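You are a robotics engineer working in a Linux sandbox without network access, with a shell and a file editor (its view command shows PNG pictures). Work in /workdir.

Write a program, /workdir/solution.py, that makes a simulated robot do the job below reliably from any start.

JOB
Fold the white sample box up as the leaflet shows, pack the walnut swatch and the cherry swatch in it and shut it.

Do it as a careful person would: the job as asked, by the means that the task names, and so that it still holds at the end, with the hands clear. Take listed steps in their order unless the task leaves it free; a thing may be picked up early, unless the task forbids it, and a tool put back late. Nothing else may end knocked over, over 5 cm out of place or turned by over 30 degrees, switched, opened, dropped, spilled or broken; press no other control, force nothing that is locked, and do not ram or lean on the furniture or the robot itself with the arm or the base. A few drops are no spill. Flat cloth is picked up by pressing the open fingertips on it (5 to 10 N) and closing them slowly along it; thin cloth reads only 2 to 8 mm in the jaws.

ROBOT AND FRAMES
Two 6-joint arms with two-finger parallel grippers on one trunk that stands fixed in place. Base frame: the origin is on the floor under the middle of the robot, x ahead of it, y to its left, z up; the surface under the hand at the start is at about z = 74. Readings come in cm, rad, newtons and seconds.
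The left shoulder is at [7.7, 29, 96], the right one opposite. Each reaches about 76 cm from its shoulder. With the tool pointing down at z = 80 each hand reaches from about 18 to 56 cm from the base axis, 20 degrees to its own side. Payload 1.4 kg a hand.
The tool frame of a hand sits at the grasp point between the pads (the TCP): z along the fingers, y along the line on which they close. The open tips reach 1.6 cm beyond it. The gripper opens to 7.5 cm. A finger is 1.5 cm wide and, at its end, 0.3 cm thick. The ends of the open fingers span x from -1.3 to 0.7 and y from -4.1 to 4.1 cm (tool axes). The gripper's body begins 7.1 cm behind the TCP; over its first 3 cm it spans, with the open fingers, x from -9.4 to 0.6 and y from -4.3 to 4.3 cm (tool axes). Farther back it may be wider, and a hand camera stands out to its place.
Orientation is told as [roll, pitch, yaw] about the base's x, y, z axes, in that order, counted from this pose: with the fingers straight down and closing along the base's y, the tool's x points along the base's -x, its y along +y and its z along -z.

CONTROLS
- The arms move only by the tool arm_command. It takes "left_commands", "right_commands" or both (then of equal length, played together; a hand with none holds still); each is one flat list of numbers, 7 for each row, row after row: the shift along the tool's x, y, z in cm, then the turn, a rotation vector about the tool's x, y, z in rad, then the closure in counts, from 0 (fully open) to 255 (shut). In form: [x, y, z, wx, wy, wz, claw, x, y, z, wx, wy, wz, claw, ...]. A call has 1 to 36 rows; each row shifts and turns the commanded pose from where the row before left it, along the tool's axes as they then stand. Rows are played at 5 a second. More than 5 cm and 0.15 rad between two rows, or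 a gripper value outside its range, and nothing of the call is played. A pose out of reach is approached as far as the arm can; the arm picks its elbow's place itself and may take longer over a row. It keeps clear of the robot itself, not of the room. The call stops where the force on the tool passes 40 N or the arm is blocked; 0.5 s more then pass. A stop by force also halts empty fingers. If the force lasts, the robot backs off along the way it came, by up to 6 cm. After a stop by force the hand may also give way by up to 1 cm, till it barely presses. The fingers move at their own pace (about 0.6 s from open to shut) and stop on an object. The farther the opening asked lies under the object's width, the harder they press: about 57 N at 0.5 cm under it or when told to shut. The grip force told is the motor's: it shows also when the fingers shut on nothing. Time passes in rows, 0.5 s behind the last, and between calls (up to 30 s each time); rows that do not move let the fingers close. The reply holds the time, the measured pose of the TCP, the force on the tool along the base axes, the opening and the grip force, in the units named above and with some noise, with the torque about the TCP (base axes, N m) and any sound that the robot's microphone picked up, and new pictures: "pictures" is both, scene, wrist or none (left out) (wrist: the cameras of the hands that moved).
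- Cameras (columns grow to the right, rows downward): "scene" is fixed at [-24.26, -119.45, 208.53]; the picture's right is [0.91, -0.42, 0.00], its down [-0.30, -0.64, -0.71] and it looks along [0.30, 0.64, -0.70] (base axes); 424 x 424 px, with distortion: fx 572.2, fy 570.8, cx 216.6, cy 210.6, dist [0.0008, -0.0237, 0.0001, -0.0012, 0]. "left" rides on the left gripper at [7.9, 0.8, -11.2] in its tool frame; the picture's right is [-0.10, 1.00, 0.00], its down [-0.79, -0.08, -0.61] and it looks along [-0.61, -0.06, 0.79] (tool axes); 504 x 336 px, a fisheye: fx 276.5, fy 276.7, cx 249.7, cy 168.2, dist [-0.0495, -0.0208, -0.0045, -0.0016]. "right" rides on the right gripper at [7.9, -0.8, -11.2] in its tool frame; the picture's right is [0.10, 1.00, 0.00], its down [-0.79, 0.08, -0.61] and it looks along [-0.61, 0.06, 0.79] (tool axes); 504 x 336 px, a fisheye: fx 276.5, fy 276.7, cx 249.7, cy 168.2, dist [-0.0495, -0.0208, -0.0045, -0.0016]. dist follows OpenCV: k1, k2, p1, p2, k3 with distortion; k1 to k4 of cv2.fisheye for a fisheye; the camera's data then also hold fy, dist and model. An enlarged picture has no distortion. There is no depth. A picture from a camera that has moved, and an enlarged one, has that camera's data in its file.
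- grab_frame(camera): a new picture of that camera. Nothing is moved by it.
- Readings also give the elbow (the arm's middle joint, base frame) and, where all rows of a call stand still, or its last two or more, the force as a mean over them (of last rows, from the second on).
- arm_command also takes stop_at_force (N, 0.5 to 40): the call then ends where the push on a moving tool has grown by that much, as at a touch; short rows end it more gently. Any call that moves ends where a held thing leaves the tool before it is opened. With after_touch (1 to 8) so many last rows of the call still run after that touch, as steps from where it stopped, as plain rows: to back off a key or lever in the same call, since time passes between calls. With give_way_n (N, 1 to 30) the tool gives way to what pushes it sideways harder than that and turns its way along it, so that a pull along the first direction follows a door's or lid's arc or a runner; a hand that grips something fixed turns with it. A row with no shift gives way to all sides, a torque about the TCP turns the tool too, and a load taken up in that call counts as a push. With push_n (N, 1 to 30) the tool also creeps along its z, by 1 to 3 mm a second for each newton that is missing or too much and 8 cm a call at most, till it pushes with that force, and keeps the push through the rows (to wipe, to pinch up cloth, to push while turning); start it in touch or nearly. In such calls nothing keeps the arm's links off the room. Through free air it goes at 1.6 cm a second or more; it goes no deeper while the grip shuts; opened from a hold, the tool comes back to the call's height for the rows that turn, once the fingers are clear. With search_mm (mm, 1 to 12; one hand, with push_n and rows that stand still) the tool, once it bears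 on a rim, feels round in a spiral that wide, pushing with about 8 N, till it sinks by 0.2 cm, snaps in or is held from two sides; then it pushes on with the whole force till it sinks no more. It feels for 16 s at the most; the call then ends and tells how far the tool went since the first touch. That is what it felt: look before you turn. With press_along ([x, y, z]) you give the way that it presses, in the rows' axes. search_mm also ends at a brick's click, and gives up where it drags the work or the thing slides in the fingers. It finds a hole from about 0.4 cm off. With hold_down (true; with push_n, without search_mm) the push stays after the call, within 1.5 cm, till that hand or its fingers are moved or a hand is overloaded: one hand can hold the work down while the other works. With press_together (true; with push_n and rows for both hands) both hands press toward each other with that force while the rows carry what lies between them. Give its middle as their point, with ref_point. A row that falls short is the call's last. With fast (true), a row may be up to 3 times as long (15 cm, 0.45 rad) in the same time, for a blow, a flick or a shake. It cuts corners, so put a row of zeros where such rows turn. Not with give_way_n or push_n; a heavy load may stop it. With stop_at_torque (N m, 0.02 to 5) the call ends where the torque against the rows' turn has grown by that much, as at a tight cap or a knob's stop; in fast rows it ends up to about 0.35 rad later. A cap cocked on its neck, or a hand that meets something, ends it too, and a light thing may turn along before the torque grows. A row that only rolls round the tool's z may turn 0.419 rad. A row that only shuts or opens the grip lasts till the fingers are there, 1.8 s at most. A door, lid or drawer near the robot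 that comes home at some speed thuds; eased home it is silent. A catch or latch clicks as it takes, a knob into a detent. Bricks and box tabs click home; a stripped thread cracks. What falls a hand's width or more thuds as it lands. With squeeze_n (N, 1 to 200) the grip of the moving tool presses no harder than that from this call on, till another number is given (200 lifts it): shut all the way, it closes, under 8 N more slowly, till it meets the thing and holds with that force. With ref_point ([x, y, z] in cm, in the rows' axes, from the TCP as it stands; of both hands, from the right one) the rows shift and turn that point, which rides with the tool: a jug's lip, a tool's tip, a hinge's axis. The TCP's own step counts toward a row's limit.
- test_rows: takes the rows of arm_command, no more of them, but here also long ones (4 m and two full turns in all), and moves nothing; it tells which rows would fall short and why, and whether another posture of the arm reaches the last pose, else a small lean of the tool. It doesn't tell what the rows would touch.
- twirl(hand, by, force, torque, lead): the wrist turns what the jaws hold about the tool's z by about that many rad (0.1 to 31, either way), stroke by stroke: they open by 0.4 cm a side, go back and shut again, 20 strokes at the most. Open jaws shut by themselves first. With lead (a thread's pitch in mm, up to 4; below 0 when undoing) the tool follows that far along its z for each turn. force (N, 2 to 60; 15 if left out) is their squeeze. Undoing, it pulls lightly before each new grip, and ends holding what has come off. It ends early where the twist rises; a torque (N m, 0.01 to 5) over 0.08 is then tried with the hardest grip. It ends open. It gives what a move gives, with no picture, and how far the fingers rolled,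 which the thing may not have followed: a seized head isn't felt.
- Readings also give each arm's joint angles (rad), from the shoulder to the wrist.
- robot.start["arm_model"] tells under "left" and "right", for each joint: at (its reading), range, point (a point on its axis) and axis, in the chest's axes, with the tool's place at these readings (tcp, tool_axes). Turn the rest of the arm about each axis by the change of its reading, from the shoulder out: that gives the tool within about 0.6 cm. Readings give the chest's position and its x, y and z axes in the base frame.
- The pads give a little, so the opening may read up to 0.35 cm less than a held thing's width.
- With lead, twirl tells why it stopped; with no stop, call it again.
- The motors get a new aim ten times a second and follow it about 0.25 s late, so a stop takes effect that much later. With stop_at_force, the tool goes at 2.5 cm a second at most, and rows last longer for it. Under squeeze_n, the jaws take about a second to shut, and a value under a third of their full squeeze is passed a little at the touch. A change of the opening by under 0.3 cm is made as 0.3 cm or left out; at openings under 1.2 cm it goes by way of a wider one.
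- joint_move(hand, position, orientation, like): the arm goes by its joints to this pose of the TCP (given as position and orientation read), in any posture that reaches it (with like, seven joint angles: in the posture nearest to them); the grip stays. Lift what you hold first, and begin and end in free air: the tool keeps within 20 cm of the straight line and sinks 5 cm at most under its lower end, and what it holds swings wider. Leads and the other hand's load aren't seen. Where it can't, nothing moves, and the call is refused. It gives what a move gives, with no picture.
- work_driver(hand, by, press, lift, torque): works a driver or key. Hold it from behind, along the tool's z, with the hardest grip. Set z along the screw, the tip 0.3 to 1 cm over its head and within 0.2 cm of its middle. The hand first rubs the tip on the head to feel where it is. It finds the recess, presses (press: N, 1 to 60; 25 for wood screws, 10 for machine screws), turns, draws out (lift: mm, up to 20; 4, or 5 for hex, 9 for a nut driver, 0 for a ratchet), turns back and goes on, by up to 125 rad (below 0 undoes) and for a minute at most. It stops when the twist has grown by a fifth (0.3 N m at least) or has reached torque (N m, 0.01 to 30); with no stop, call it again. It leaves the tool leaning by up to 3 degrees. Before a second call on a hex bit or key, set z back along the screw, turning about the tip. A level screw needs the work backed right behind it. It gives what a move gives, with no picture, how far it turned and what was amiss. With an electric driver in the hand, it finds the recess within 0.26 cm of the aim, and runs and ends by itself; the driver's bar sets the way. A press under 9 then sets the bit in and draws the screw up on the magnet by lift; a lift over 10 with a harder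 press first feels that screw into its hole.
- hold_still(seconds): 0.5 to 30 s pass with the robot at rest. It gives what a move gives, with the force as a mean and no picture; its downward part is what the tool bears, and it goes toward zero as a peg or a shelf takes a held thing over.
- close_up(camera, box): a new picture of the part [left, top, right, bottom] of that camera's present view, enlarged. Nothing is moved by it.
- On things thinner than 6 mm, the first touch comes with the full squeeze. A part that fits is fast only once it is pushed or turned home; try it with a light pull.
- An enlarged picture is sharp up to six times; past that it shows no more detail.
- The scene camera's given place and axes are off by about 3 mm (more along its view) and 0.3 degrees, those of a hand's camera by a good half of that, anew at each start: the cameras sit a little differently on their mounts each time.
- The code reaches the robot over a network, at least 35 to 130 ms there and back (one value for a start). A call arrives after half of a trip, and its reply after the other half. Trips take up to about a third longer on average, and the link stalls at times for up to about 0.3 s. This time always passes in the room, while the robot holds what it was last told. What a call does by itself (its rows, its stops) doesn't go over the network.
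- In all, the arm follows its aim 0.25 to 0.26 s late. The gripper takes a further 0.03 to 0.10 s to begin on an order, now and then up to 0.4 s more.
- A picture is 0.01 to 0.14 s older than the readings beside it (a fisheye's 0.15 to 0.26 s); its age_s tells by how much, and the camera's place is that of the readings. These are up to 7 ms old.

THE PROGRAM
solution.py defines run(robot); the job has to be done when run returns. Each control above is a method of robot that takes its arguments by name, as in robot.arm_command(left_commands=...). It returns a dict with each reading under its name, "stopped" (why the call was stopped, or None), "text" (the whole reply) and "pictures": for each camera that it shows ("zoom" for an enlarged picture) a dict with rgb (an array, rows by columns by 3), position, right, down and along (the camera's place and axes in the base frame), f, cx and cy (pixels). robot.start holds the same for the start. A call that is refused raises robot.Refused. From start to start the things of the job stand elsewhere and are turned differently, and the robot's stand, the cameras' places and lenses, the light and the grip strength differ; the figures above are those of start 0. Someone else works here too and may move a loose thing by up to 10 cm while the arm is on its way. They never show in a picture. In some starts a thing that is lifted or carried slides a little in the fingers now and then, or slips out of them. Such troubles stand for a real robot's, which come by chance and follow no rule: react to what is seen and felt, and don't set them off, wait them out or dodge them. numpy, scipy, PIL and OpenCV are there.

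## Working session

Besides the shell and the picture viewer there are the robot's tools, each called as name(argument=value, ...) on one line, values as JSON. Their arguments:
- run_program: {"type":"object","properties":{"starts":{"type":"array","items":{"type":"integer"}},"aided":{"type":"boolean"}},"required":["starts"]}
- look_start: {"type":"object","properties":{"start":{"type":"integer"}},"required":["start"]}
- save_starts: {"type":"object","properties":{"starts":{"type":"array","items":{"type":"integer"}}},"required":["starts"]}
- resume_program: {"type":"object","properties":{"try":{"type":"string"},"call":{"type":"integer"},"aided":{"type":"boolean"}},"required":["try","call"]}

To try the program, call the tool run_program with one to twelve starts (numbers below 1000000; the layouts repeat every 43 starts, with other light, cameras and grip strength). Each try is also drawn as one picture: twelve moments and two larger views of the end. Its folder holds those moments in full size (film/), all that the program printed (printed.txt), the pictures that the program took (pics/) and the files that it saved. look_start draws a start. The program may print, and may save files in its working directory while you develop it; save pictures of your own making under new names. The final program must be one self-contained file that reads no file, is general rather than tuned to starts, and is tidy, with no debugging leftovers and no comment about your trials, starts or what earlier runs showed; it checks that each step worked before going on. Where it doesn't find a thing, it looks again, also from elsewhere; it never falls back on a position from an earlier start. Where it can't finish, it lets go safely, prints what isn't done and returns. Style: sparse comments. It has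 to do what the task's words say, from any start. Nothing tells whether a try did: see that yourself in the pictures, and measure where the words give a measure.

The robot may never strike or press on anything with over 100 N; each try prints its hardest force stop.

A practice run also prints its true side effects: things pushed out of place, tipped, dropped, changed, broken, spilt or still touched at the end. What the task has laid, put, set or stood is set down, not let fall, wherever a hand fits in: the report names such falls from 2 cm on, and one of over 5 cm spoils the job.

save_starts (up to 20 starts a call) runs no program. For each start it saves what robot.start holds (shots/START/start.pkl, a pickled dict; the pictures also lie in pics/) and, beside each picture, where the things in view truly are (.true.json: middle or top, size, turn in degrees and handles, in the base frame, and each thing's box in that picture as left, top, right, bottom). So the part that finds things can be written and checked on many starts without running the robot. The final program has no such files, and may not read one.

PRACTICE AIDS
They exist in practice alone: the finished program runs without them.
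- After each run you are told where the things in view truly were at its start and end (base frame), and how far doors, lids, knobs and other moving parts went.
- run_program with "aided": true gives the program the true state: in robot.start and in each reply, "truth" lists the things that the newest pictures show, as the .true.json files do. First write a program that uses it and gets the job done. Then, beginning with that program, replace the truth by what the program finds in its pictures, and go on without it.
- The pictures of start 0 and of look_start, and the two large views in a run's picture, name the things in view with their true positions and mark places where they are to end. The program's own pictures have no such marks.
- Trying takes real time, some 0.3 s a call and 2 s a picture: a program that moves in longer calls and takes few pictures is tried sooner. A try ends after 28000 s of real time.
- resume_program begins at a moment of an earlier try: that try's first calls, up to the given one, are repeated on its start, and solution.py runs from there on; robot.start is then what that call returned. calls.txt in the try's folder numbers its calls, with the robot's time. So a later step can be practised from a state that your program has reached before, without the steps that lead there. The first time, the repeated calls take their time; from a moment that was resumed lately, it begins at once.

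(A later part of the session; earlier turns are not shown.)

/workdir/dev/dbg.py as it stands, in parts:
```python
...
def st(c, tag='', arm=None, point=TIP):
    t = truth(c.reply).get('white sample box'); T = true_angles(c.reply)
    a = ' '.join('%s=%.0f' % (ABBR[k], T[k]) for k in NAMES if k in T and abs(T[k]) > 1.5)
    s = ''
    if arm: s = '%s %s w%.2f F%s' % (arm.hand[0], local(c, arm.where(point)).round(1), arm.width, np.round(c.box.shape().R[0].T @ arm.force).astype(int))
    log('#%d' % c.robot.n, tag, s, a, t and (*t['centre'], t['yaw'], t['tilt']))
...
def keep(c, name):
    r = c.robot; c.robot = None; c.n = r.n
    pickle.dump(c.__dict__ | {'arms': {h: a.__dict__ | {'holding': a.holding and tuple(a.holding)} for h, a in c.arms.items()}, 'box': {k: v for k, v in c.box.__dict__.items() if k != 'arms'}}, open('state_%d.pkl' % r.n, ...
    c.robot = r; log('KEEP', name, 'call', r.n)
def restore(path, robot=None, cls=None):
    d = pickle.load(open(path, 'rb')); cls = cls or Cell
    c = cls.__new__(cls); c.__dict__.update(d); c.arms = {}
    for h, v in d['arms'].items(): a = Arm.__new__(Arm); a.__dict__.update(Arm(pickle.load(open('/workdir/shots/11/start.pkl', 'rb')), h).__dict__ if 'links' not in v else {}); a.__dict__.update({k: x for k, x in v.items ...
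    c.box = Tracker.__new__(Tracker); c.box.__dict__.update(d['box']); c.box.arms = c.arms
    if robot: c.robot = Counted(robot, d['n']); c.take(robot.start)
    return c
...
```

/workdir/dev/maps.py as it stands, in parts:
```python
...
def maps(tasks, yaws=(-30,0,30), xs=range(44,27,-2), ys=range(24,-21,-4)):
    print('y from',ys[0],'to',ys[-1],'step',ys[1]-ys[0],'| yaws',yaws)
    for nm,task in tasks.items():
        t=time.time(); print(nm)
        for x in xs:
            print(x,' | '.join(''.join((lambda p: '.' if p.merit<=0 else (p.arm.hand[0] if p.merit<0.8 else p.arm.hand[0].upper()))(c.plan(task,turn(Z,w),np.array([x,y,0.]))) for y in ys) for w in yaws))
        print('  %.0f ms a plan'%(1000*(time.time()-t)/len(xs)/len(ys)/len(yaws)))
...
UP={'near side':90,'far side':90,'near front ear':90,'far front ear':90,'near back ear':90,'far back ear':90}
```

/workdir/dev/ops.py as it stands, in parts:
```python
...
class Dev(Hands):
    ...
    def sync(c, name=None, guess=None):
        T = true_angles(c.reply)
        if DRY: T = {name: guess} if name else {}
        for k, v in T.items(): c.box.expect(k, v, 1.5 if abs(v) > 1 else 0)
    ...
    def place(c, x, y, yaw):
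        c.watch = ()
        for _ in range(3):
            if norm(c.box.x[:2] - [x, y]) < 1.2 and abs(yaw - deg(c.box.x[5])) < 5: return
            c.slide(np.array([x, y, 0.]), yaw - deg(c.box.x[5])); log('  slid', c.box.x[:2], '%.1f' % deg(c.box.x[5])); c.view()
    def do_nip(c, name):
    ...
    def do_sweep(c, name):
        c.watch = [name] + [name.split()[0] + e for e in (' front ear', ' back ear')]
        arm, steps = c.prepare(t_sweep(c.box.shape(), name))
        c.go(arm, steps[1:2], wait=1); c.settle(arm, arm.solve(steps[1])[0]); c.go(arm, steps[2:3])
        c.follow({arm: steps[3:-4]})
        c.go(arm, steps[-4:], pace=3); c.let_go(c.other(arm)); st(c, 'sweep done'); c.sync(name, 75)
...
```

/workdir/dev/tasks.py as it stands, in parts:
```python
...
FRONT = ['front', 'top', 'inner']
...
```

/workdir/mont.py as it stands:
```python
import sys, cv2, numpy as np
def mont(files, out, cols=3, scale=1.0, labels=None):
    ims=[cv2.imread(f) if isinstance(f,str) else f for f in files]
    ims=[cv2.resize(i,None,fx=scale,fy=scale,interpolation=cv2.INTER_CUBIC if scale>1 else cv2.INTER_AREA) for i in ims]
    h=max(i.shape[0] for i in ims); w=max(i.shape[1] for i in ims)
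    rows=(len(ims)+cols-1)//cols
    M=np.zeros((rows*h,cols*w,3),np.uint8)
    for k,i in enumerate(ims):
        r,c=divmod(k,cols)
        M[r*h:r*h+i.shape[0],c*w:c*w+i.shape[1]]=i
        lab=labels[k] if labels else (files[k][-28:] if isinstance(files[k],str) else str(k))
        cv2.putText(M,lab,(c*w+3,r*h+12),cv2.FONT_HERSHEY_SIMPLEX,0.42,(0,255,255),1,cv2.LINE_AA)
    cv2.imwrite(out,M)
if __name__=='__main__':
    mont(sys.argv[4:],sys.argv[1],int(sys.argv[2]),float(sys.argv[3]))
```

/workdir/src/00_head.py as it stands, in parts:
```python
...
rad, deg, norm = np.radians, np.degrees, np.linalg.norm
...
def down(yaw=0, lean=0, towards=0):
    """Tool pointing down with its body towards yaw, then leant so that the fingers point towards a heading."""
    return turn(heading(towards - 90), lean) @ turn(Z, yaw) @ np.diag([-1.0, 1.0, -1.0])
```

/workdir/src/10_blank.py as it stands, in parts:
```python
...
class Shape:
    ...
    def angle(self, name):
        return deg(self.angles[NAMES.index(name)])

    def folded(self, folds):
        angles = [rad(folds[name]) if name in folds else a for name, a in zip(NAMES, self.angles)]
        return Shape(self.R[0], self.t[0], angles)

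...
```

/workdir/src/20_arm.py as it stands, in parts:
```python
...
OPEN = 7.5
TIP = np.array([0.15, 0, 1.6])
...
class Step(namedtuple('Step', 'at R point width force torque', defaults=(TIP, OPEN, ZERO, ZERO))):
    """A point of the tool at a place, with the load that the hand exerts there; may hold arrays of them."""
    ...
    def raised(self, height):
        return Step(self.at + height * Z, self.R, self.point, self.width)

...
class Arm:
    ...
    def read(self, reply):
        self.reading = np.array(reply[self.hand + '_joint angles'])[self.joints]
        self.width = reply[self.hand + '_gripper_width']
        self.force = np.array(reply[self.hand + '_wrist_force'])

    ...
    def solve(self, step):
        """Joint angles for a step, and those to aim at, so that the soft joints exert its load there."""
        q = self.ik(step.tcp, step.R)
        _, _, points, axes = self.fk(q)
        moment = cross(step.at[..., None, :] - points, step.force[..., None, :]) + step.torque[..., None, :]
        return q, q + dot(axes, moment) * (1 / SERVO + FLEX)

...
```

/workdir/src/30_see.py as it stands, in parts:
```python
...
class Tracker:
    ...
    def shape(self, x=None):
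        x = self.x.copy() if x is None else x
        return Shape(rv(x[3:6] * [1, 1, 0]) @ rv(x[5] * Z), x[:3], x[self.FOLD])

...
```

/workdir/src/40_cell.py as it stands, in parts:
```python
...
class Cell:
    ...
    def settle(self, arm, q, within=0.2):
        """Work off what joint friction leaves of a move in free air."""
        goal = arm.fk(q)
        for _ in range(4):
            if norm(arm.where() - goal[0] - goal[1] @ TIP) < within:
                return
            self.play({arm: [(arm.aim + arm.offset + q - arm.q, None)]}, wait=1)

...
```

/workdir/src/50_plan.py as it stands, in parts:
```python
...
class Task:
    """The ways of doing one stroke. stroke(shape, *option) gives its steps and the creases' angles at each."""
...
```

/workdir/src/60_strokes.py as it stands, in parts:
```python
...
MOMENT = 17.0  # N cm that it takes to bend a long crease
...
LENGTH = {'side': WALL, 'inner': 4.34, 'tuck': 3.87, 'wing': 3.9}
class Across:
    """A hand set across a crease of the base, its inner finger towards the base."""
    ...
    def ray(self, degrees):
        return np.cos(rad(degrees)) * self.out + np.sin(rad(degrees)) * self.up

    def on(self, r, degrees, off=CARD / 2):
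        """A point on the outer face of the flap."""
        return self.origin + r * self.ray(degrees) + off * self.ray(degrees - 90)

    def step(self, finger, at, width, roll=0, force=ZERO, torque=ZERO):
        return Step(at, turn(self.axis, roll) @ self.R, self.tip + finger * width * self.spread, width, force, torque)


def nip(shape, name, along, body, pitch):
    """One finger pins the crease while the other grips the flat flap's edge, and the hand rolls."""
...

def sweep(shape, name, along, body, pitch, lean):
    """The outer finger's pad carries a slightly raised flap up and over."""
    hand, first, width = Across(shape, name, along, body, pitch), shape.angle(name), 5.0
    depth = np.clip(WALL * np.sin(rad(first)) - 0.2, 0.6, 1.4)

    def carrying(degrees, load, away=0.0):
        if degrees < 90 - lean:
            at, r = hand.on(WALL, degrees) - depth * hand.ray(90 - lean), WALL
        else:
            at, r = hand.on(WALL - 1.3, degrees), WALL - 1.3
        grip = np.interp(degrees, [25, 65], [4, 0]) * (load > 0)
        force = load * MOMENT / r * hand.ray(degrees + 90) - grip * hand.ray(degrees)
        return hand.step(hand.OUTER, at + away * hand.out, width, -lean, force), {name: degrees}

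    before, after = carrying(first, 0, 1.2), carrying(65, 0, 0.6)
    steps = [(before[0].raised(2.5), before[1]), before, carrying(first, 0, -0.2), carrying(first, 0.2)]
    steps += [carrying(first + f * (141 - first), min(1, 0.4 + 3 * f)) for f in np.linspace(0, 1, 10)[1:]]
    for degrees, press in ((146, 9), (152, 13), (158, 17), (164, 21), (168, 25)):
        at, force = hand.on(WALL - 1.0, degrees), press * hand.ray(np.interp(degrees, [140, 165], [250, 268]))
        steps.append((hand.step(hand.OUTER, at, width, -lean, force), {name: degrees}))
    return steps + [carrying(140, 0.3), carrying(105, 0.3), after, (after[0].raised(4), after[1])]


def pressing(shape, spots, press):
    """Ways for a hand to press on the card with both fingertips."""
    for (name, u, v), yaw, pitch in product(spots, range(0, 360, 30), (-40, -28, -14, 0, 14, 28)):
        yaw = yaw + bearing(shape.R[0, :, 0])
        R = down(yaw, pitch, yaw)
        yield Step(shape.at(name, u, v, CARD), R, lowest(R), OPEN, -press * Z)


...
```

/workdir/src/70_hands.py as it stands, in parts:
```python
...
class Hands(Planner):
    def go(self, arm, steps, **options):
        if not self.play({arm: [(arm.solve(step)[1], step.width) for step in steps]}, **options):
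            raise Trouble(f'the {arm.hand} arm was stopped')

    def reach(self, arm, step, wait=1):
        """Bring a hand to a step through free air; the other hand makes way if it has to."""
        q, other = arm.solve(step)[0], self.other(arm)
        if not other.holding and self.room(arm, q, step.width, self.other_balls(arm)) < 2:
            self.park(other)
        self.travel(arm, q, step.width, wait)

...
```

```bash
cd /workdir && cat dev/dbg.py dev/tasks.py dev/ops.py dev/e16.py dev/e19.py dev/e20.py dev/e22.py dev/dry.py dev/maps.py dev/env.py mk.sh lg.sh
```

```text
import pickle, os, sys, time
np.set_printoptions(precision=2, suppress=True, linewidth=170)
SHORT = {'left side': 'near side', 'right side': 'far side', 'left front ear': 'near front ear', 'right front ear': 'far front ear',
         'left back ear': 'near back ear', 'right back ear': 'far back ear', 'front wall': 'front', 'wall top': 'top', 'inner wall': 'inner',
         'back wall': 'back', 'lid': 'lid', 'lid flap': 'tuck', 'left lid wing': 'near wing', 'right lid wing': 'far wing'}
ABBR = {n: ''.join(w[0] for w in n.split()).upper() if ' ' in n else n for n in NAMES}
def truth(rep): return {t['name'].replace('white sample box ', ''): t for t in rep.get('truth', [])}
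def true_angles(rep): return {SHORT[n]: t['now'] for n, t in truth(rep).items() if n in SHORT}
class Counted:
    def __init__(s, robot, n=0): s.r = robot; s.n = n; s.start = robot.start; s.Refused = robot.Refused
    def __getattr__(s, k):
        f = getattr(s.r, k)
        def g(*a, **kw):
            s.n += 1; rep = f(*a, **kw)
            if k == 'arm_command':
                odd = [l for l in rep['text'].split('\n') if not l.startswith(('time_s', 'left_', 'right_', 'chest', 'left joints', 'right joints', 'stops so far'))]
                if odd: log('   !!', ' | '.join(odd)[:300])
            return rep
        return g
def log(*a):
    with open('log.txt', 'a') as f: print(*a, file=f)
def local(c, p): s = c.box.shape(); return s.R[0].T @ (p - s.t[0])
def st(c, tag='', arm=None, point=TIP):
    t = truth(c.reply).get('white sample box'); T = true_angles(c.reply)
    a = ' '.join('%s=%.0f' % (ABBR[k], T[k]) for k in NAMES if k in T and abs(T[k]) > 1.5)
    s = ''
    if arm: s = '%s %s w%.2f F%s' % (arm.hand[0], local(c, arm.where(point)).round(1), arm.width, np.round(c.box.shape().R[0].T @ arm.force).astype(int))
    log('#%d' % c.robot.n, tag, s, a, t and (*t['centre'], t['yaw'], t['tilt']))
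def cheat(c, angles=True):
    """Take the box state from the truth."""
    T = truth(c.reply); t = T['white sample box']
    c.box.x[:2] = t['centre'][:2]
    if abs(deg(c.box.x[5]) - t['yaw']) > 0.6: c.box.x[5] = rad(t['yaw'])
    if angles:
        for k, v in true_angles(c.reply).items(): c.box.x[6 + NAMES.index(k)] = rad(v)
def draw(c, view, name=None):
    im = view.rgb[..., ::-1].copy(); shape = c.box.shape()
    idx, face, P, uv, n = view.across(shape, *shape.seen(view.eye))
    good = dict(zip(*view.matched)) if hasattr(view, 'matched') else {}
    for i, p in zip(idx, uv): cv2.circle(im, tuple(int(v * 16) for v in p), 14, (0, 200, 0) if good.get(i) else (0, 0, 255), -1, cv2.LINE_AA, 4)
    if name: cv2.imwrite(name, im)
    return im
def keep(c, name):
    r = c.robot; c.robot = None; c.n = r.n
    pickle.dump(c.__dict__ | {'arms': {h: a.__dict__ | {'holding': a.holding and tuple(a.holding)} for h, a in c.arms.items()}, 'box': {k: v for k, v in c.box.__dict__.items() if k != 'arms'}}, open('state_%d.pkl' % r.n, 'wb'))
    c.robot = r; log('KEEP', name, 'call', r.n)
def restore(path, robot=None, cls=None):
    d = pickle.load(open(path, 'rb')); cls = cls or Cell
    c = cls.__new__(cls); c.__dict__.update(d); c.arms = {}
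    for h, v in d['arms'].items(): a = Arm.__new__(Arm); a.__dict__.update(Arm(pickle.load(open('/workdir/shots/11/start.pkl', 'rb')), h).__dict__ if 'links' not in v else {}); a.__dict__.update({k: x for k, x in v.items() if k != 'range' or 'links' in v}); c.arms[h] = a; a.holding = a.holding and Step(*a.holding)
    c.box = Tracker.__new__(Tracker); c.box.__dict__.update(d['box']); c.box.arms = c.arms
    if robot: c.robot = Counted(robot, d['n']); c.take(robot.start)
    return c
def side_shot(c, P, r=8):
    pic = c.scene; M = np.array([pic['right'], pic['down'], pic['along']]); q = M @ (P - pic['position'])
    u, v, w = pic['f'] * q[0] / q[2] + pic['cx'], pic['f'] * q[1] / q[2] + pic['cy'], r * pic['f'] / q[2]
    c.robot.close_up(camera='scene', box=[int(max(0, u - w)), int(max(0, v - w)), int(min(424, u + w)), int(min(424, v + w))])
def begin(robot, cls=None):
    c = (cls or Cell)(Counted(robot)); c.scene = {k: v for k, v in robot.start['pictures']['scene'].items() if k != 'rgb'}
    cheat(c); return c
def park(c, arm):
    c.travel(arm, arm.ik(np.array([28, 46 * arm.side, 92.]), down(0)))
def calibrate(c):
    S = c.box.shape()
    for h in HANDS:
        arm = c.arms[h]; park(c, c.other(arm))
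        for u, v, z, yaw, lean, to in ((2, 4, 16, 0, 15, 0), (-2, -4, 10, -90, 20, -90), (-6, 6, 8, 50, 25, 0), (0, 2, 12, -45, 0, 0)):
            s = arm.side
            q = arm.ik(S.at('base', u, v * s, z), down(yaw * s, lean, to * s))
            if arm.margin(q) < 0.05 or c.room(arm, q, None, c.other_balls(arm)) < 1: log('skip'); continue
            c.travel(arm, q, wait=2); t = time.time(); sh = c.look(arm)
            log(h, '%.2f' % sh, c.box.x[:3], deg(c.box.x[5]).round(2), deg(arm.offset), '%.1fs' % (time.time() - t))
def t_nip(S, name):
    return Task(S, lambda s, *o: nip(s, name, *o), product((-2.4, -1.2, 0, 1.2, 2.4) if name == 'inner' else (-5.5, -3, 0, 3, 5.5), (1, -1), (-28, -14, 0, 14, 28)), [name], liking=lambda a, b, p: -abs(p) / 40 - abs(a) / 50)
def t_sweep(S, name):
    s = 1 if 'far' in name else -1
    return Task(S, lambda sh, *o: sweep(sh, name, *o), product((-6, -3, 0, 3, 6), (1, -1), (-28, -14, 0, 14, 28), (0, 12)), [name],
                pressing(S, [('base', s * u, v) for u in (-5, -1.5) for v in (-6, -3, 0, 3, 6)], 25), liking=lambda a, b, p, l: -abs(p) / 60 + l / 40)
def t_ear(S, name):
    e = 1 if 'back' in name else -1; side = name.split()[0] + ' side'
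    opts = [(1, p) for p in (5, 15, 24)] + [(-1, p) for p in (18, 25, 32)]
    return Task(S, lambda sh, *o: fold_ear(sh, name, *o), opts, [name, side], pressing(S, [('base', u, -e * v) for u in (-4, 0, 4) for v in (2, 6, 10)], 16),
                liking=lambda b, p: 0.2 * b - abs(p - 20) / 100)
FRONT = ['front', 'top', 'inner']
def t_raise(S):
    return Task(S, raise_front, product((-2.2, 0, 2.2), (1, -1), (-28, -14, 0, 14, 28)), FRONT, leaning(S, [('base', 0, v) for v in (3, 5.5)], 25, S.R[0, :, 1]), liking=lambda a, b, p: -abs(p) / 60 - abs(a) / 20)
def t_roll(S):
    return Task(S, roll_front, product((-2.2, 0, 2.2), (1, -1), (-28, -14, 0, 14, 28)), FRONT + ['near front ear', 'far front ear'], leaning(S, [('base', 0, v) for v in (3, 5.5)], 25, S.R[0, :, 1]), liking=lambda a, b, p: -abs(p) / 60 - abs(a) / 20)
DRY = 'dry' in os.getcwd()
class Dev(Hands):
    def trace(c, arm, step, lag, extra):
        B = c.box.shape().R[0]; _, _, pts, ax = arm.fk(arm.q); at = arm.where(step.point)
        F = np.linalg.lstsq(cross(ax, at - pts) / np.array([70, 130, 100, 10, 10, 10])[:, None], (arm.aim - arm.reading) * SERVO / [70, 130, 100, 10, 10, 10], rcond=None)[0]
        T = true_angles(c.reply); t = truth(c.reply).get('white sample box')
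        log('    %s at %s lag %s F %s ff %s w%.1f' % (arm.hand[0], local(c, at).round(1), (lag @ B).round(1), (F @ B).round(0), (step.force @ B).round(0), arm.width), ' '.join('%s=%.0f' % (ABBR[k], T[k]) for k in getattr(c, 'watch', ()) if k in T), t and (*t['centre'][:2], t['yaw']))
    def trace_plan(c, plan, share):
        h = plan.hold
        log('  plan', plan.arm.hand, plan.option, 'merit %.2f' % plan.merit, h and (local(c, h.at).round(0), round(bearing(-h.R[:, 0])), round(deg(np.arcsin(h.R[2, 0])))), 'look %.2f' % share, c.box.x[:2], '%.1f' % deg(c.box.x[5]))
        assert DRY or share > 0.5
    def sync(c, name=None, guess=None):
        T = true_angles(c.reply)
        if DRY: T = {name: guess} if name else {}
        for k, v in T.items(): c.box.expect(k, v, 1.5 if abs(v) > 1 else 0)
    def view(c, arm=None):
        S = c.box.shape(); arm = arm or c.arms['left']
        for z, lean in ((13, 10), (11, 25), (9, 35)):
            step = Step(S.at('base', -1, 4 * arm.side, z), down(-30 * arm.side, lean, -30 * arm.side))
            q = arm.solve(step)[0]
            if arm.margin(q) > 0.05 and c.room(arm, q) > 0.5: break
        c.reach(arm, step, wait=2); sh = c.look(arm); t = truth(c.reply)['white sample box']
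        log('  view %.2f' % sh, c.box.x[:2], '%.1f' % deg(c.box.x[5]), t['centre'][:2], t['yaw']); assert DRY or sh > 0.6
    def place(c, x, y, yaw):
        c.watch = ()
        for _ in range(3):
            if norm(c.box.x[:2] - [x, y]) < 1.2 and abs(yaw - deg(c.box.x[5])) < 5: return
            c.slide(np.array([x, y, 0.]), yaw - deg(c.box.x[5])); log('  slid', c.box.x[:2], '%.1f' % deg(c.box.x[5])); c.view()
    def do_nip(c, name):
        arm, steps = c.prepare(t_nip(c.box.shape(), name))
        c.go(arm, steps[1:2], wait=1); c.settle(arm, arm.solve(steps[1])[0])
        c.go(arm, steps[2:4], pace=2); c.grip(arm, 0, wait=1, squeeze_n=18); st(c, 'shut', arm, steps[4].point)
        shift = (arm.where(steps[4].point) - steps[4].at) * [1, 1, 0]
        steps = [s._replace(at=s.at + shift) for s in steps]
        c.go(arm, [s._replace(width=s.width) for s in steps[4:9]], pace=3) if DRY else c.play({arm: [(arm.solve(s)[1], 0) for s in steps[4:9]]}, pace=3)
        st(c, 'up', arm, steps[4].point); assert not c.reply['stopped']
        c.go(arm, steps[9:], pace=3, wait=1, squeeze_n=200); st(c, 'nip done'); c.sync(name, 15)
    def do_sweep(c, name):
        c.watch = [name] + [name.split()[0] + e for e in (' front ear', ' back ear')]
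        arm, steps = c.prepare(t_sweep(c.box.shape(), name))
        c.go(arm, steps[1:2], wait=1); c.settle(arm, arm.solve(steps[1])[0]); c.go(arm, steps[2:3])
        c.follow({arm: steps[3:-4]})
        c.go(arm, steps[-4:], pace=3); c.let_go(c.other(arm)); st(c, 'sweep done'); c.sync(name, 75)
    def do_ear(c, name, tidy):
        c.watch = [name, name.split()[0] + ' side']
        arm, steps = c.prepare(t_ear(c.box.shape(), name))
        c.go(arm, steps[1:2], wait=1); c.settle(arm, arm.solve(steps[1])[0])
        c.follow({arm: steps[2:9]}, gain=0.5)
        c.go(arm, steps[9:12], pace=3); st(c, 'ear')
        if tidy:
            c.go(arm, steps[12:14], pace=3); c.follow({arm: steps[14:15] * 2}); c.go(arm, steps[15:], pace=3)
        c.let_go(c.other(arm)); st(c, 'ear done'); c.sync(name, 90)
    def do_raise(c):
        c.watch = FRONT + ['near front ear', 'far front ear', 'near side', 'far side']
        arm, steps = c.prepare(t_raise(c.box.shape()))
        c.go(arm, steps[1:2], wait=1); c.settle(arm, arm.solve(steps[1])[0]); c.go(arm, steps[2:3])
        c.follow({arm: steps[3:-4]}, gain=0.5)
        c.go(arm, steps[-4:], pace=3); st(c, 'raise done'); c.sync('front', 50); assert c.box.angle('front') > 30
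        if DRY: c.sync('top', 40)
    def do_roll(c):
        c.watch = FRONT + ['near front ear', 'far front ear', 'near side', 'far side']
        arm, steps = c.prepare(t_roll(c.box.shape()))
        c.go(arm, steps[1:2], wait=1); c.settle(arm, arm.solve(steps[1])[0])
        c.follow({arm: steps[2:-3]}, gain=0.5)
        c.play({arm: [(arm.solve(steps[-3])[1], 0)]}, wait=4, squeeze_n=25); st(c, 'pinched', arm)
        for S in (35, 50, 200):
            if arm.width > 1.15: c.grip(arm, 0, wait=5, squeeze_n=S); st(c, 'pinched %d' % S, arm)
        c.go(arm, steps[-2:-1], wait=1, squeeze_n=200); st(c, 'opened', arm)
        c.go(arm, steps[-1:], pace=3); c.let_go(c.other(arm)); st(c, 'roll done'); c.sync('front', 90)
def run(robot):
    c = restore('/workdir/runs/016_start11/state_12.pkl', robot, Dev); st(c, 'start')
    c.view(c.arms['right'])
    c.place(34, 12, 0); keep(c, 'placed')
    for name, pose in (('far side', None), ('near side', (41, 10, 0))):
        if pose: c.place(*pose); keep(c, 'placed')
        c.do_nip(name); keep(c, 'nip'); assert c.box.angle(name) > 10
        c.do_sweep(name); keep(c, 'sweep'); assert c.box.angle(name) > 60
    c.place(39.5, 4, 0)
    for name in ('near front ear', 'far front ear', 'near back ear', 'far back ear'):
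        c.do_ear(name); keep(c, name); assert c.box.angle(name) > 60
def run(robot):
    c = restore('/workdir/runs/037_start11/state_194.pkl', robot, Dev); st(c, 'start')
    for name in ('near back ear', 'far back ear', 'near front ear', 'far front ear'):
        c.do_ear(name, 'front' in name); keep(c, name); assert c.box.angle(name) > 60
def run(robot):
    c = restore('/workdir/runs/038_start11/state_277.pkl', robot, Dev); st(c, 'start')
    c.do_nip('inner'); assert c.box.angle('inner') + c.box.angle('top') > 6; keep(c, 'pried')
    c.do_raise(); keep(c, 'raised')
    c.do_roll(); keep(c, 'rolled')
def run(robot):
    c = restore('/workdir/runs/038_start11/state_277.pkl', robot, Dev); st(c, 'start')
    arm, steps = c.prepare(t_raise(c.box.shape())); S = c.box.shape(); B = S.R[0]; v = B[:, 1]; u = B[:, 0]
    o = c.other(arm); c.go(o, [o.holding._replace(force=o.holding.force - 5 * v)], pace=2)
    hand = Across(S, 'front', 0, -1, 0)
    def trial(tag, mk, N, degs):
        def step(d, N, press=0, away=0):
            bend = min(d / 2.2, 9); at = on_inner(S, 0, d - 0.97 * bend, bend, bend, 0)[0]
            return mk(at - away * v, min(d / 6, 3) * hand.ray(d + 90) - N * hand.ray(d) + (min(d, 2) - press) * Z, d)
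        first = step(0, 0, 0, 0.7)
        c.reach(arm, first.raised(2.5), wait=0); c.go(arm, [first.raised(0.7)], wait=1); c.settle(arm, arm.solve(first.raised(0.7))[0])
        c.go(arm, [step(0, 0, 4, 0.7), step(0, N, 4), step(0, N, 9)], pace=2, wait=1)
        def rel():
            T = true_angles(c.reply); F = S.folded({k: T[k] for k in FRONT})
            return F.axes('inner').T @ (arm.where(first.point) - F.at('inner', 0, -17.88, 0)), [T[k] for k in FRONT]
        r0 = rel()[0]; log(tag, N, r0)
        for d in degs:
            c.go(arm, [step(d, N)], pace=2); r, T = rel()
            log('   %d slip %.2f in %.2f' % (d, (r - r0)[2], (r - r0)[1]), np.round(T), 'tip', local(c, arm.where(first.point)).round(1), 'F', np.round(B.T @ arm.force), truth(c.reply)['white sample box']['centre'])
            if (r - r0)[2] > 0.6 and not DRY: break
        c.go(arm, [step(d, 0, 0, 0.3), step(15, 0, 0, 1.5)], pace=3, wait=2); st(c, 'after')
    def pad(lean, w): return lambda at, F, d: hand.step(hand.OUTER, at, w, -lean, F)
    for tag, mk, N in (('pad4', pad(4, 7.5), 11), ('pad4', pad(4, 7.5), 13)):
        trial(tag, mk, N, (0, 3, 6, 9, 12, 15, 18, 21, 24, 27, 30, 34, 38, 42))
        if true_angles(c.reply)['front'] > 3: break
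    c.sync(); keep(c, 'pried')
# kinematic dry run of solution.py:  python3 - START|RUNDIR/state.pkl < dev/dry.py
import sys, os, runpy, pickle, json, glob, numpy as np
os.makedirs('/tmp/dry', exist_ok=True); os.chdir('/tmp/dry')
if os.path.exists('log.txt'): os.remove('log.txt')
G = runpy.run_path('/workdir/solution.py'); globals().update({k: G[k] for k in ('Arm', 'rv', 'down', 'Rotation', 'read_pose', 'restore')})
class Fake:
    class Refused(Exception): pass
    def __init__(s, arg):
        if arg.isdigit():
            s.start = pickle.load(open(f'/workdir/shots/{arg}/start.pkl', 'rb'))
            d = json.load(open(glob.glob(f'/workdir/shots/{arg}/pics/*scene.true.json')[0])); s.start['truth'] = d if isinstance(d, list) else d['things']
            s.arms = {h: Arm(s.start, h) for h in ('left', 'right')}
        else:
            c = restore('/workdir/runs/' + arg); s.start = c.reply; s.arms = c.arms
        s.rep = dict(s.start); s.pose = {h: a.aim_pose for h, a in s.arms.items()}; s.q = {h: a.aim for h, a in s.arms.items()}
    def arm_command(s, **k):
        s.rep = dict(s.rep, stopped=None, text='')
        for h, a in s.arms.items():
            rows = np.reshape(k.get(h + '_commands', []), (-1, 7)); p, R = s.pose[h]
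            assert len(rows) <= 36
            for r in rows:
                assert np.linalg.norm(r[:3]) <= 5 and np.linalg.norm(r[3:6]) <= 0.15 and 0 <= r[6] <= 255, r
                p, R = p + R @ r[:3], R @ rv(r[3:6]); s.q[h] = a.ik(p, R)
                if a.margin(s.q[h] + a.offset) < 0: s.rep['text'] = 'LIMIT %s %s' % (h, s.q[h].round(2))
                s.rep[h + '_gripper_width'] = 7.5 * (1 - r[6] / 255)
            s.pose[h] = p, R; j = np.zeros(7); j[a.joints] = s.q[h]
            s.rep[h + '_joint angles'] = j; s.rep[h + '_position'] = p; s.rep[h + '_orientation'] = Rotation.from_matrix(R @ down()).as_euler('xyz')
        s.rep['text'] = s.rep['text'] or 'time_s'
        return s.rep
    def joint_move(s, **k): return s.rep
    def hold_still(s, **k): return s.rep
    def close_up(s, camera, box):
        p, R = s.pose.get(camera, s.pose['left'])
        return {'pictures': {'zoom': dict(rgb=np.full((504, 504, 3), 99, np.uint8), f=117., cx=252, cy=252, position=p + R @ [7.9, 0, -11.2], right=R @ [0, 1, 0], down=R @ [-.79, 0, -.613], along=R @ [-.613, 0, .79])}}
try: G['run'](Fake(sys.argv[1]))
finally:
    L = open('log.txt').read().split('\n') if os.path.exists('log.txt') else []
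    print(len(L), 'lines;', *[l for l in L if 'LIMIT' in l or 'margin' in l][:8], sep='\n')
exec(open('dev/env.py').read()); exec(open('dev/tasks.py').read())
class R0: start=pickle.load(open('shots/11/start.pkl','rb'))
c=Planner(R0); S0=Shape(np.eye(3),74*Z,np.zeros(len(NAMES)))
def maps(tasks, yaws=(-30,0,30), xs=range(44,27,-2), ys=range(24,-21,-4)):
    print('y from',ys[0],'to',ys[-1],'step',ys[1]-ys[0],'| yaws',yaws)
    for nm,task in tasks.items():
        t=time.time(); print(nm)
        for x in xs:
            print(x,' | '.join(''.join((lambda p: '.' if p.merit<=0 else (p.arm.hand[0] if p.merit<0.8 else p.arm.hand[0].upper()))(c.plan(task,turn(Z,w),np.array([x,y,0.]))) for y in ys) for w in yaws))
        print('  %.0f ms a plan'%(1000*(time.time()-t)/len(xs)/len(ys)/len(yaws)))
def why(task, x, y, yaw, top=6):
    R, t = turn(Z, yaw), np.array([x, y, 0.]); rows = []
    for arm in c.arms.values():
        steps = task.steps.moved(R, t); q, aim = arm.solve(steps)
        m = 10 * np.minimum(arm.margin(q), arm.margin(aim)) - 0.3
        (p, Rr), (to, To) = arm.fk(q)[:2], arm.fk(aim)[:2]
        tw = np.arccos(np.minimum((np.sum(Rr * To, (2, 3)) - 1) / 2, 1)); sn = 8 * (1 - np.maximum(norm(to - p, axis=2) / 11.5, tw / 0.35))
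        pl = np.minimum(block_gap(arm.balls(q, steps.width), *PLATFORM), block_gap(arm.balls(aim, steps.width), *PLATFORM)) - 0.5
        for i, o in enumerate(task.options):
            k = m[i].argmin(); lim = np.minimum(np.minimum(q[i, k], aim[i, k]) - arm.range[:, 0], arm.range[:, 1] - np.maximum(q[i, k], aim[i, k])).argmin()
            rows.append((min(task.room[i], m[i].min(), sn[i].min(), pl[i].min()), arm.hand, o, 'card %.1f joint %.1f (step %d j%d) strain %.1f (%d) platform %.1f' % (task.room[i], m[i].min(), k, lim, sn[i].min(), sn[i].argmin(), pl[i].min())))
    for r in sorted(rows, key=lambda r: -r[0])[:top]: print('%.2f' % r[0], *r[1:])
    print('plan', c.plan(task, R, t).merit, 'holds', task.holds and len(task.holds.at))
UP={'near side':90,'far side':90,'near front ear':90,'far front ear':90,'near back ear':90,'far back ear':90}
import glob, json
for f in sorted(glob.glob('/workdir/src/[0-8]*.py')) + ['/workdir/dev/dbg.py']: exec(compile(open(f).read(), f, 'exec'))
from mont import mont
def loadpic(png):
    d=json.load(open(png[:-4]+'.json')); d={k:(np.array(v) if isinstance(v,list) else v) for k,v in d.items()}
    d['rgb']=cv2.imread(png)[...,::-1].copy(); return d
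cat src/[0-8]*.py dev/dbg.py "$@" > solution.py
cat $(ls -d runs/* | tail -1)/log.txt | sed "s/, 74.1//"
```

```bash
cd /workdir; sh lg.sh | tail -32; ls runs/046_start11 runs/046_start11/film; tail -5 runs/046_start11/calls.txt; cat runs/046_start11/printed.txt | tail -30
```

```text
  plan right (-2.4, -1, 14) merit 0.06 None look 0.80 [39.    5.68] -1.9
#283 shut r [ -3.1 -13.4   0. ] w4.56 F[ 0  0 22] FS=84 FFE=90 FBE=91 NS=90 NFE=91 NBE=89 (39.2, 6.0, 74.2, -1.0, 0)
#284 up r [ -3.  -13.2   0.4] w4.13 F[ 0 -2 20] top=5 inner=34 FS=84 FFE=90 FBE=91 NS=90 NFE=91 NBE=89 (39.2, 6.0, 74.2, -1.0, 0)
#285 nip done  inner=12 FS=84 FFE=90 FBE=91 NS=90 NFE=91 NBE=89 (39.2, 6.0, 74.2, -1.0, 0)
KEEP pried call 285
  plan right (0, -1, 0) merit 0.77 (array([0., 6., 0.]), 41, 14) look 0.73 [38.85  5.55] -1.8
    r at [ -0.5 -16.8   2.3] lag [0.5 0.1 0.3] F [0. 3. 3.] ff [-0.  3.  1.] w4.5 front=6 top=6 inner=20 NFE=91 FFE=90 NS=90 FS=84 (39.2, 6.0, -1.0)
    r at [ -0.5 -16.1   3.7] lag [0.5 0.1 0.5] F [1. 2. 3.] ff [-0.  3.  1.] w4.5 front=12 top=9 inner=25 NFE=91 FFE=90 NS=90 FS=84 (39.2, 6.0, -1.0)
    r at [ -0.5 -14.6   5.7] lag [ 0.5 -0.   0.3] F [1. 1. 3.] ff [-0.  2.  1.] w4.5 front=26 top=10 inner=27 NFE=91 FFE=90 NS=90 FS=84 (39.2, 6.0, -1.0)
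    r at [ -0.4 -12.6   7.4] lag [ 0.4  0.2 -0. ] F [1. 2. 1.] ff [-0.  2.  0.] w4.5 front=42 top=10 inner=27 NFE=91 FFE=90 NS=90 FS=84 (39.2, 6.0, -1.0)
    r at [ 0.  -9.   9.3] lag [-0.  -0.6 -1. ] F [ 1.  2. -1.] ff [-0.  2. -0.] w4.5 front=70 top=8 inner=23 NFE=91 FFE=90 NS=90 FS=84 (39.2, 6.0, -1.0)
    r at [ 0.2 -6.3  9. ] lag [-0.2 -0.4 -0.7] F [ 1.  1. -1.] ff [-0.  2. -1.] w4.5 front=88 top=8 inner=23 NFE=91 FFE=90 NS=90 FS=84 (39.2, 6.0, -1.0)
    r at [ 0.4 -4.6  7.6] lag [-0.4 -0.2 -0.5] F [ 0.  2. -6.] ff [-0.  3. -5.] w4.5 front=91 top=22 inner=35 NFE=91 FFE=91 NS=90 FS=84 (39.2, 6.0, -1.0)
    r at [ 0.3 -3.9  6. ] lag [-0.3 -0.3 -0.4] F [ 0.  0. -7.] ff [-0.  0. -5.] w4.4 front=90 top=43 inner=39 NFE=91 FFE=93 NS=90 FS=84 (39.2, 6.0, -1.0)
    r at [ 0.5 -4.3  4. ] lag [-0.5  0.1  0.2] F [-0. -2. -5.] ff [-0. -2. -5.] w4.4 front=86 top=78 inner=41 NFE=91 FFE=89 NS=90 FS=88 (39.2, 6.0, -1.0)
#305 raise done  front=47 top=38 inner=18 FS=84 FFE=89 FBE=91 NS=90 NFE=91 NBE=89 (39.2, 6.0, -1.0, 0)
KEEP raised call 305
  plan right (0, -1, 14) merit 1.18 (array([-0.,  5.,  0.]), -41, -24) look 0.63 [39.01  5.6 ] -1.9
    r at [ 0.1 -7.4  8. ] lag [-0.1 -0.2 -0.3] F [-0.  1. -1.] ff [ 0.  1. -1.] w6.0 front=66 top=44 inner=19 NFE=91 FFE=89 NS=90 FS=84 (39.2, 6.0, -1.0)
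    r at [ 0.  -5.2  6.6] lag [-0.   0.1  0.2] F [-1.  0. -1.] ff [ 0.  1. -3.] w6.0 front=77 top=58 inner=24 NFE=91 FFE=89 NS=90 FS=84 (39.2, 6.0, -1.0)
    r at [ 0.  -4.6  5. ] lag [-0.   0.5  0.2] F [-1.  0. -4.] ff [-0. -0. -5.] w5.4 front=79 top=73 inner=32 NFE=91 FFE=91 NS=90 FS=87 (39.2, 6.0, -1.0)
    r at [-0.  -4.2  3.9] lag [ 0.  -0.   0.2] F [-1.  0. -4.] ff [-0.  0. -5.] w4.6 front=85 top=82 inner=34 NFE=91 FFE=91 NS=90 FS=89 (39.2, 6.0, -1.0)
    r at [-0.1 -3.9  3.4] lag [ 0.1 -0.7 -0.3] F [-0.  0. -4.] ff [-0.  1. -5.] w4.2 front=90 top=83 inner=34 NFE=90 FFE=93 NS=90 FS=88 (39.2, 6.0, -1.0)
    r at [-0.1 -4.5  2.9] lag [ 0.1 -0.7 -0.5] F [ 0.  1. -4.] ff [ 0.  2. -4.] w3.4 front=88 top=94 inner=36 NFE=90 FFE=90 NS=90 FS=90 (39.2, 6.0, -1.0)
    r at [-0.3 -8.4  0.9] lag [0.3 0.1 0.6] F [-0.  1. -6.] ff [ 0.  2. -9.] w2.9 front=88 top=97 inner=56 NFE=90 FFE=90 NS=90 FS=90 (39.2, 6.0, -1.0)
    r at [-0.4 -8.   0.2] lag [ 0.4 -0.4  0.1] F [  1.   0. -10.] ff [  0.   2. -12.] w3.7 front=88 top=95 inner=46 NFE=90 FFE=90 NS=90 FS=90 (39.2, 6.0, -1.0)
    r at [-0.4 -8.   0.3] lag [ 0.4 -0.3  0.2] F [1. 0. 2.] ff [0. 2. 0.] w3.8 front=88 top=95 inner=46 NFE=90 FFE=90 NS=90 FS=90 (39.2, 6.0, -1.0)
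#321 pinched r [ 0.4 -6.9  0.5] w2.38 F[0 0 0] front=89 top=92 inner=68 FS=90 FFE=90 FBE=91 NS=90 NFE=90 NBE=89 (39.2, 6.0, -1.0, 0)
#322 pinched 35 r [ 0.2 -7.6  0.5] w0.86 F[0 2 0] front=90 top=70 inner=110 FS=88 FFE=90 FBE=91 NS=90 NFE=90 NBE=89 (39.2, 6.0, -1.0, 0)
#323 opened r [ 0.2 -7.6  0.5] w3.46 F[0 0 0] front=90 top=70 inner=109 FS=88 FFE=90 FBE=91 NS=90 NFE=90 NBE=89 (39.2, 6.0, -1.0, 0)
#325 roll done  front=90 top=70 inner=109 FS=88 FFE=90 FBE=91 NS=90 NFE=90 NBE=89 (39.1, 5.9, -1.0, 0)
KEEP rolled call 325
runs/046_start11:
calls.txt
film
film.png
log.txt
pics
printed.txt
solution.py
state_285.pkl
state_305.pkl
state_325.pkl

runs/046_start11/film:
00_421s.png
01_421s.png
02_444s.png
03_444s.png
04_444s.png
05_444s.png
06_468s.png
07_468s.png
08_468s.png
09_468s.png
10_490s.png
11_490s.png
321 483.2 s arm_command
322 485.0 s arm_command
323 486.3 s arm_command
324 487.5 s arm_command
325 489.5 s arm_command
```

```bash
cd /workdir && python3 - <<'E'
s=open('src/60_strokes.py').read()
old=s[s.index('def sweep('):s.index('def pressing(')]
new='''def sweep(shape, name, along, body, pitch, lean):
    """The outer finger's pad carries a slightly raised flap up and over, and presses it down."""
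    hand, first, width = Across(shape, name, along, body, pitch), shape.angle(name), 5.0
    length = LENGTH[name.split()[-1]]
    depth = np.clip(length * np.sin(rad(first)) - 0.2, 0.6, 1.4)

    def carrying(degrees, load, away=0.0):
        if degrees < 90 - lean:
            at, r = hand.on(length, degrees) - depth * hand.ray(90 - lean), length
        else:
            at, r = hand.on(length - 1.3, degrees), length - 1.3
        grip = np.interp(degrees, [25, 65], [4, 0]) * (load > 0)
        force = load * MOMENT / r * hand.ray(degrees + 90) - grip * hand.ray(degrees)
        return hand.step(hand.OUTER, at + away * hand.out, width, -lean, force), {name: degrees}

    before, after = carrying(first, 0, 1.2), carrying(65, 0, 0.6)
    steps = [(before[0].raised(2.5), before[1]), before, carrying(first, 0, -0.2), carrying(first, 0.2)]
    steps += [carrying(first + f * (141 - first), min(1, 0.4 + 3 * f)) for f in np.linspace(0, 1, 10)[1:]]
    for degrees, press in ((146, 9), (152, 13), (158, 17), (164, 21), (168, 25)) if 'side' in name else ((155, 7), (168, 9), (174, 12)):
        at, force = hand.on(length - 1.0, degrees), press * hand.ray(np.interp(degrees, [140, 165], [250, 268]))
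        steps.append((hand.step(hand.OUTER, at, width, -lean, force), {name: degrees}))
    return steps + [carrying(140, 0.3), carrying(105, 0.3), after, (after[0].raised(4), after[1])]


'''
open('src/60_strokes.py','w').write(s.replace(old,new))
s=open('dev/tasks.py').read()
s=s.replace('''def t_nip(S, name):
    return Task(S, lambda s, *o: nip(s, name, *o), product((-2.4, -1.2, 0, 1.2, 2.4) if name == 'inner' else (-5.5, -3, 0, 3, 5.5), (1, -1), (-28, -14, 0, 14, 28)), [name], liking=lambda a, b, p: -abs(p) / 40 - abs(a) / 50)
def t_sweep(S, name):
    s = 1 if 'far' in name else -1
    return Task(S, lambda sh, *o: sweep(sh, name, *o), product((-6, -3, 0, 3, 6), (1, -1), (-28, -14, 0, 14, 28), (0, 12)), [name],
                pressing(S, [('base', s * u, v) for u in (-5, -1.5) for v in (-6, -3, 0, 3, 6)], 25), liking=lambda a, b, p, l: -abs(p) / 60 + l / 40)
''','''ALONG = {'inner': (-2.4, -1.2, 0, 1.2, 2.4), 'side': (-5.5, -3, 0, 3, 5.5), 'wing': (19.3, 21, 22.8, 24.5), 'tuck': (-5.5, -3, 0, 3, 5.5)}
def t_nip(S, name):
    al = ALONG[name.split()[-1]]
    return Task(S, lambda s, *o: nip(s, name, *o), product(al, (1, -1), (-28, -14, 0, 14, 28)), [name], liking=lambda a, b, p: -abs(p) / 40 - abs(a - np.mean(al)) / 50)
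def t_sweep(S, name):
    s = 1 if 'far' in name else -1
    if 'side' in name: holds = pressing(S, [('base', s * u, v) for u in (-5, -1.5) for v in (-6, -3, 0, 3, 6)], 25)
    elif 'wing' in name: holds = pressing(S, [('lid', s * u, v) for u in (-5, -1.5) for v in (17, 19.5, 22, 25)], 25)
    else: holds = pressing(S, [('lid', u, v) for u in (-4, 0, 4) for v in (17, 19.5)], 25)
    return Task(S, lambda sh, *o: sweep(sh, name, *o), product(ALONG[name.split()[-1]], (1, -1), (-28, -14, 0, 14, 28), (0, 12)), [name], holds, liking=lambda a, b, p, l: -abs(p) / 60 + l / 40)
''')
open('dev/tasks.py','w').write(s)
E
python3 - <<'E'
exec(open('dev/maps.py').read())
F=dict(UP,front=90,top=90,inner=90); S=S0.folded(F)
T={}
for n in ('far wing','near wing','tuck'):
    T['nip '+n]=t_nip(S,n); T['sweep '+n]=t_sweep(S.folded({n:15}),n)
maps(T,yaws=(-30,0,30),xs=range(50,27,-3),ys=range(8,-29,-4))
E
```

```text
y from 8 to -28 step -4 | yaws (-30, 0, 30)
nip far wing
50 .......... | .......... | LLLLLLLl..
47 .......... | .......... | LLLLLLLLL.
44 .......... | .......... | LLLLLLLLLL
41 .......... | .......... | LLLLLLLLLL
38 .......... | ...lll.... | LLLLLLLLLL
35 .......... | ..lllLL..R | lLLLLLLLll
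32 .........r | .lllLLLlrR | ..........
29 l......RRR | llLLLLLLRR | ..........
  9 ms a plan
sweep far wing
50 .......... | .......... | ....lLLLLL
47 .......... | ......l... | ...lllLLLL
44 .......... | .....llLl. | ....llLLLL
41 .......... | ....llLLrr | ....lllLLL
38 ......rr.. | ....llLlrr | .......lll
35 .....rRr.. | ...l.lllrr | ..........
32 ....RRRRr. | .......lll | ..........
29 ...RRRRRrr | .......lll | ..........
  156 ms a plan
nip near wing
50 .......... | .lll...... | LLLLLLLLLR
47 .......... | LLLlll...r | LLLLLLLLlr
44 .......... | LLLLLLLLRR | lllllll...
41 l.......rr | LLLLLLLrlR | ..........
38 Lll....rrR | ..lllll..r | ..........
35 LLLll.rrRR | .......... | ..........
32 LLLLllrRRR | .......... | ..........
29 LLLLLLRRRR | .......... | ..........
  10 ms a plan
sweep near wing
50 .......... | .......... | .rrRRRRRRr
47 .......... | .......... | ..rrRRRRRr
44 .......... | ..rrr..... | ...rrrrrrr
41 .........l | ....rrr..l | ..........
38 .......lLL | .....L.... | ..........
35 ......lLLL | .......... | ..........
32 .....lLLLL | .......... | ..........
29 ....lLLLLL | .......... | ..........
  137 ms a plan
nip tuck
50 .......... | LLLLLLLl.. | LLLLLLRRRR
47 .......... | LLLLLLLL.r | LLLLLLrRRR
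44 .......... | LLLLLLLLLr | LLLLLLlRRR
41 LLLLLLl... | LLLLLLLLLR | LLLLLLlRRR
38 LLLLLLLl.. | LLLLLLLLLR | LllLLLLrRR
35 LLLLLLLLl. | LLLLLLLLRR | ll........
32 LLLLLLLLll | LLLLLLLLRR | ..........
29 LLLLLLLLLl | LLLLLLLLRR | ..........
  11 ms a plan
sweep tuck
50 .......... | .......... | ...lLLLLll
47 .......... | .......... | ..llLLLLLL
44 .......... | .........l | ..lLLLLLLL
41 .......... | .......ll. | ..lLLLLLLL
38 ........ll | .....lllll | ....llllll
35 ......llll | ....lLllLl | .........l
32 .....lllll | ....llLlll | ..........
29 ....llllll | ........ll | ..........
  157 ms a plan
```

```bash
cd /workdir && python3 - <<'E'
exec(open('dev/env.py').read())
c=restore('runs/046_start11/state_325.pkl')
for t in c.reply['truth']: 
    if 'box ' not in t['name']: print(t)
print(c.reply['text'][:1500])
E
```

```text
{'name': 'white sample box', 'centre': [39.1, 5.9, 74.1], 'size': [19.3, 16.3, 0.3], 'yaw': -1.0, 'tilt': 0, 'foot_top_z': [74.0, 74.3]}
{'name': 'walnut swatch', 'centre': [37.3, -25.7, 74.8], 'size': [11.0, 4.8, 1.7], 'yaw': -38.0, 'tilt': 0, 'foot_top_z': [74.0, 75.7]}
{'name': 'cherry swatch', 'centre': [58.8, -20.7, 74.8], 'size': [11.0, 4.8, 1.7], 'yaw': 63.0, 'tilt': 0, 'foot_top_z': [74.0, 75.7]}
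time_s: 489.5
left_position: [38.56, 12.09, 77.65]
left_orientation: [-0.211, 0.248, 0.783]
left_wrist_force: [0.7, -0.1, 0.4]
left_moment: [-0.02, -0.04, 0.01]
left_gripper_width: 0.0
left_grip_force: 39.2
left_joint angles: [0.26, 0.661, 0.0, 1.895, 0.522, 1.251, 1.08]
left_elbow: [23.62, 25.29, 116.79]
right_position: [38.91, -1.18, 81.78]
right_orientation: [0.028, -0.237, -0.051]
right_wrist_force: [0.0, -0.9, -0.1]
right_moment: [0.03, 0.01, -0.02]
right_gripper_width: 3.46
right_grip_force: 0.0
right_joint angles: [0.705, 0.702, 0.0, 1.513, 0.733, 1.712, 0.738]
right_elbow: [20.49, -17.6, 116.23]
left joints allow a turn about the tool's z of: [3.316, -0.873]
chest position: [0.01, 0.01, 95.99]
chest axes: [[1.0, 0.0, 0.0], [0.0, 1.0, 0.0], [0.0, 0.0, 1.0]]
```

View /workdir/runs/046_start11/film/11_490s.png

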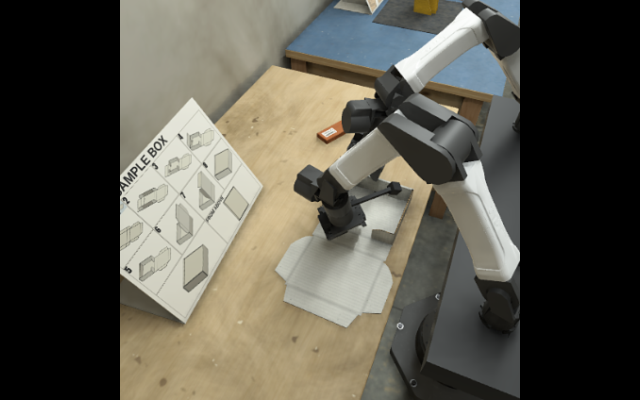

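```bash
cd /workdir && python3 - <<'E'
s=open('dev/ops.py').read()
s=s.replace("c.watch = [name] + [name.split()[0] + e for e in (' front ear', ' back ear')]","c.watch = [name] + ([name.split()[0] + e for e in (' front ear', ' back ear')] if 'side' in name else ['back', 'lid'])")
open('dev/ops.py','w').write(s)
E
cat > dev/e23.py <<'E'
def run(robot):
    c = restore('/workdir/runs/046_start11/state_325.pkl', robot, Dev); st(c, 'start')
    S = c.box.shape(); arm = c.arms['right']; c.watch = FRONT
    R = down(-90 + deg(c.box.x[5]))
    top = lambda h, F: Step(S.at('base', 0, -7.85, 5.2 + h), R, TIP, OPEN, -F * Z)
    c.reach(arm, top(2.5, 0), wait=1); c.go(arm, [top(0.6, 0)], wait=1); c.settle(arm, arm.solve(top(0.6, 0))[0])
    for F in (4, 10, 18, 28):
        c.go(arm, [top(0, F)], pace=1.5, wait=2); st(c, 'press %d' % F, arm)
    c.go(arm, [top(0, 0), top(3, 0)], pace=3, wait=1); st(c, 'released', arm); c.sync(); keep(c, 'seated')
    c.place(37, -10, 0); keep(c, 'placed')
    c.do_nip('far wing'); assert c.box.angle('far wing') > 8
    c.do_sweep('far wing'); keep(c, 'far wing')
E
sh mk.sh dev/tasks.py dev/ops.py dev/e23.py && python3 - 046_start11/state_325.pkl < dev/dry.py; tail -5 /tmp/dry/log.txt
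```

```text
43
lines;
   !! LIMIT right [0.63 0.6  1.62 0.89 1.56 2.24]
   !! LIMIT right [0.63 0.63 1.65 0.83 1.56 2.24]
   !! LIMIT right [0.63 0.67 1.67 0.82 1.57 2.24]
   !! LIMIT right [0.63 0.7  1.69 0.84 1.6  2.24]
   !! LIMIT right [0.63 0.74 1.72 0.86 1.63 2.24]
   !! LIMIT right [0.63 0.8  1.75 0.89 1.66 2.24]
   !! LIMIT right [0.63 0.59 1.61 0.91 1.56 2.24]
   !! LIMIT right [0.64 0.64 1.54 0.94 1.56 2.13]
    l at [ 8.6 24.7  1. ] lag [-1.9 -0.2  0.5] F [0. 0. 0.] ff [-1. -0. -7.] w5.0 back=0 lid=-0 (39.1, 5.9, -1.0)
    l at [ 7.4 24.8 -0.1] lag [-1.1 -0.3  1. ] F [0. 0. 0.] ff [-0.  0. -9.] w5.0 back=0 lid=-0 (39.1, 5.9, -1.0)
    l at [ 6.1 25.  -0.5] lag [ 0.2 -0.5  1.1] F [0. 0. 0.] ff [ -0.   0. -12.] w5.0 back=0 lid=-0 (39.1, 5.9, -1.0)
#374 sweep done  front=90 top=70 inner=109 FS=88 FFE=90 FBE=91 NS=90 NFE=90 NBE=89 (39.1, 5.9, 74.1, -1.0, 0)
KEEP far wing call 374
```

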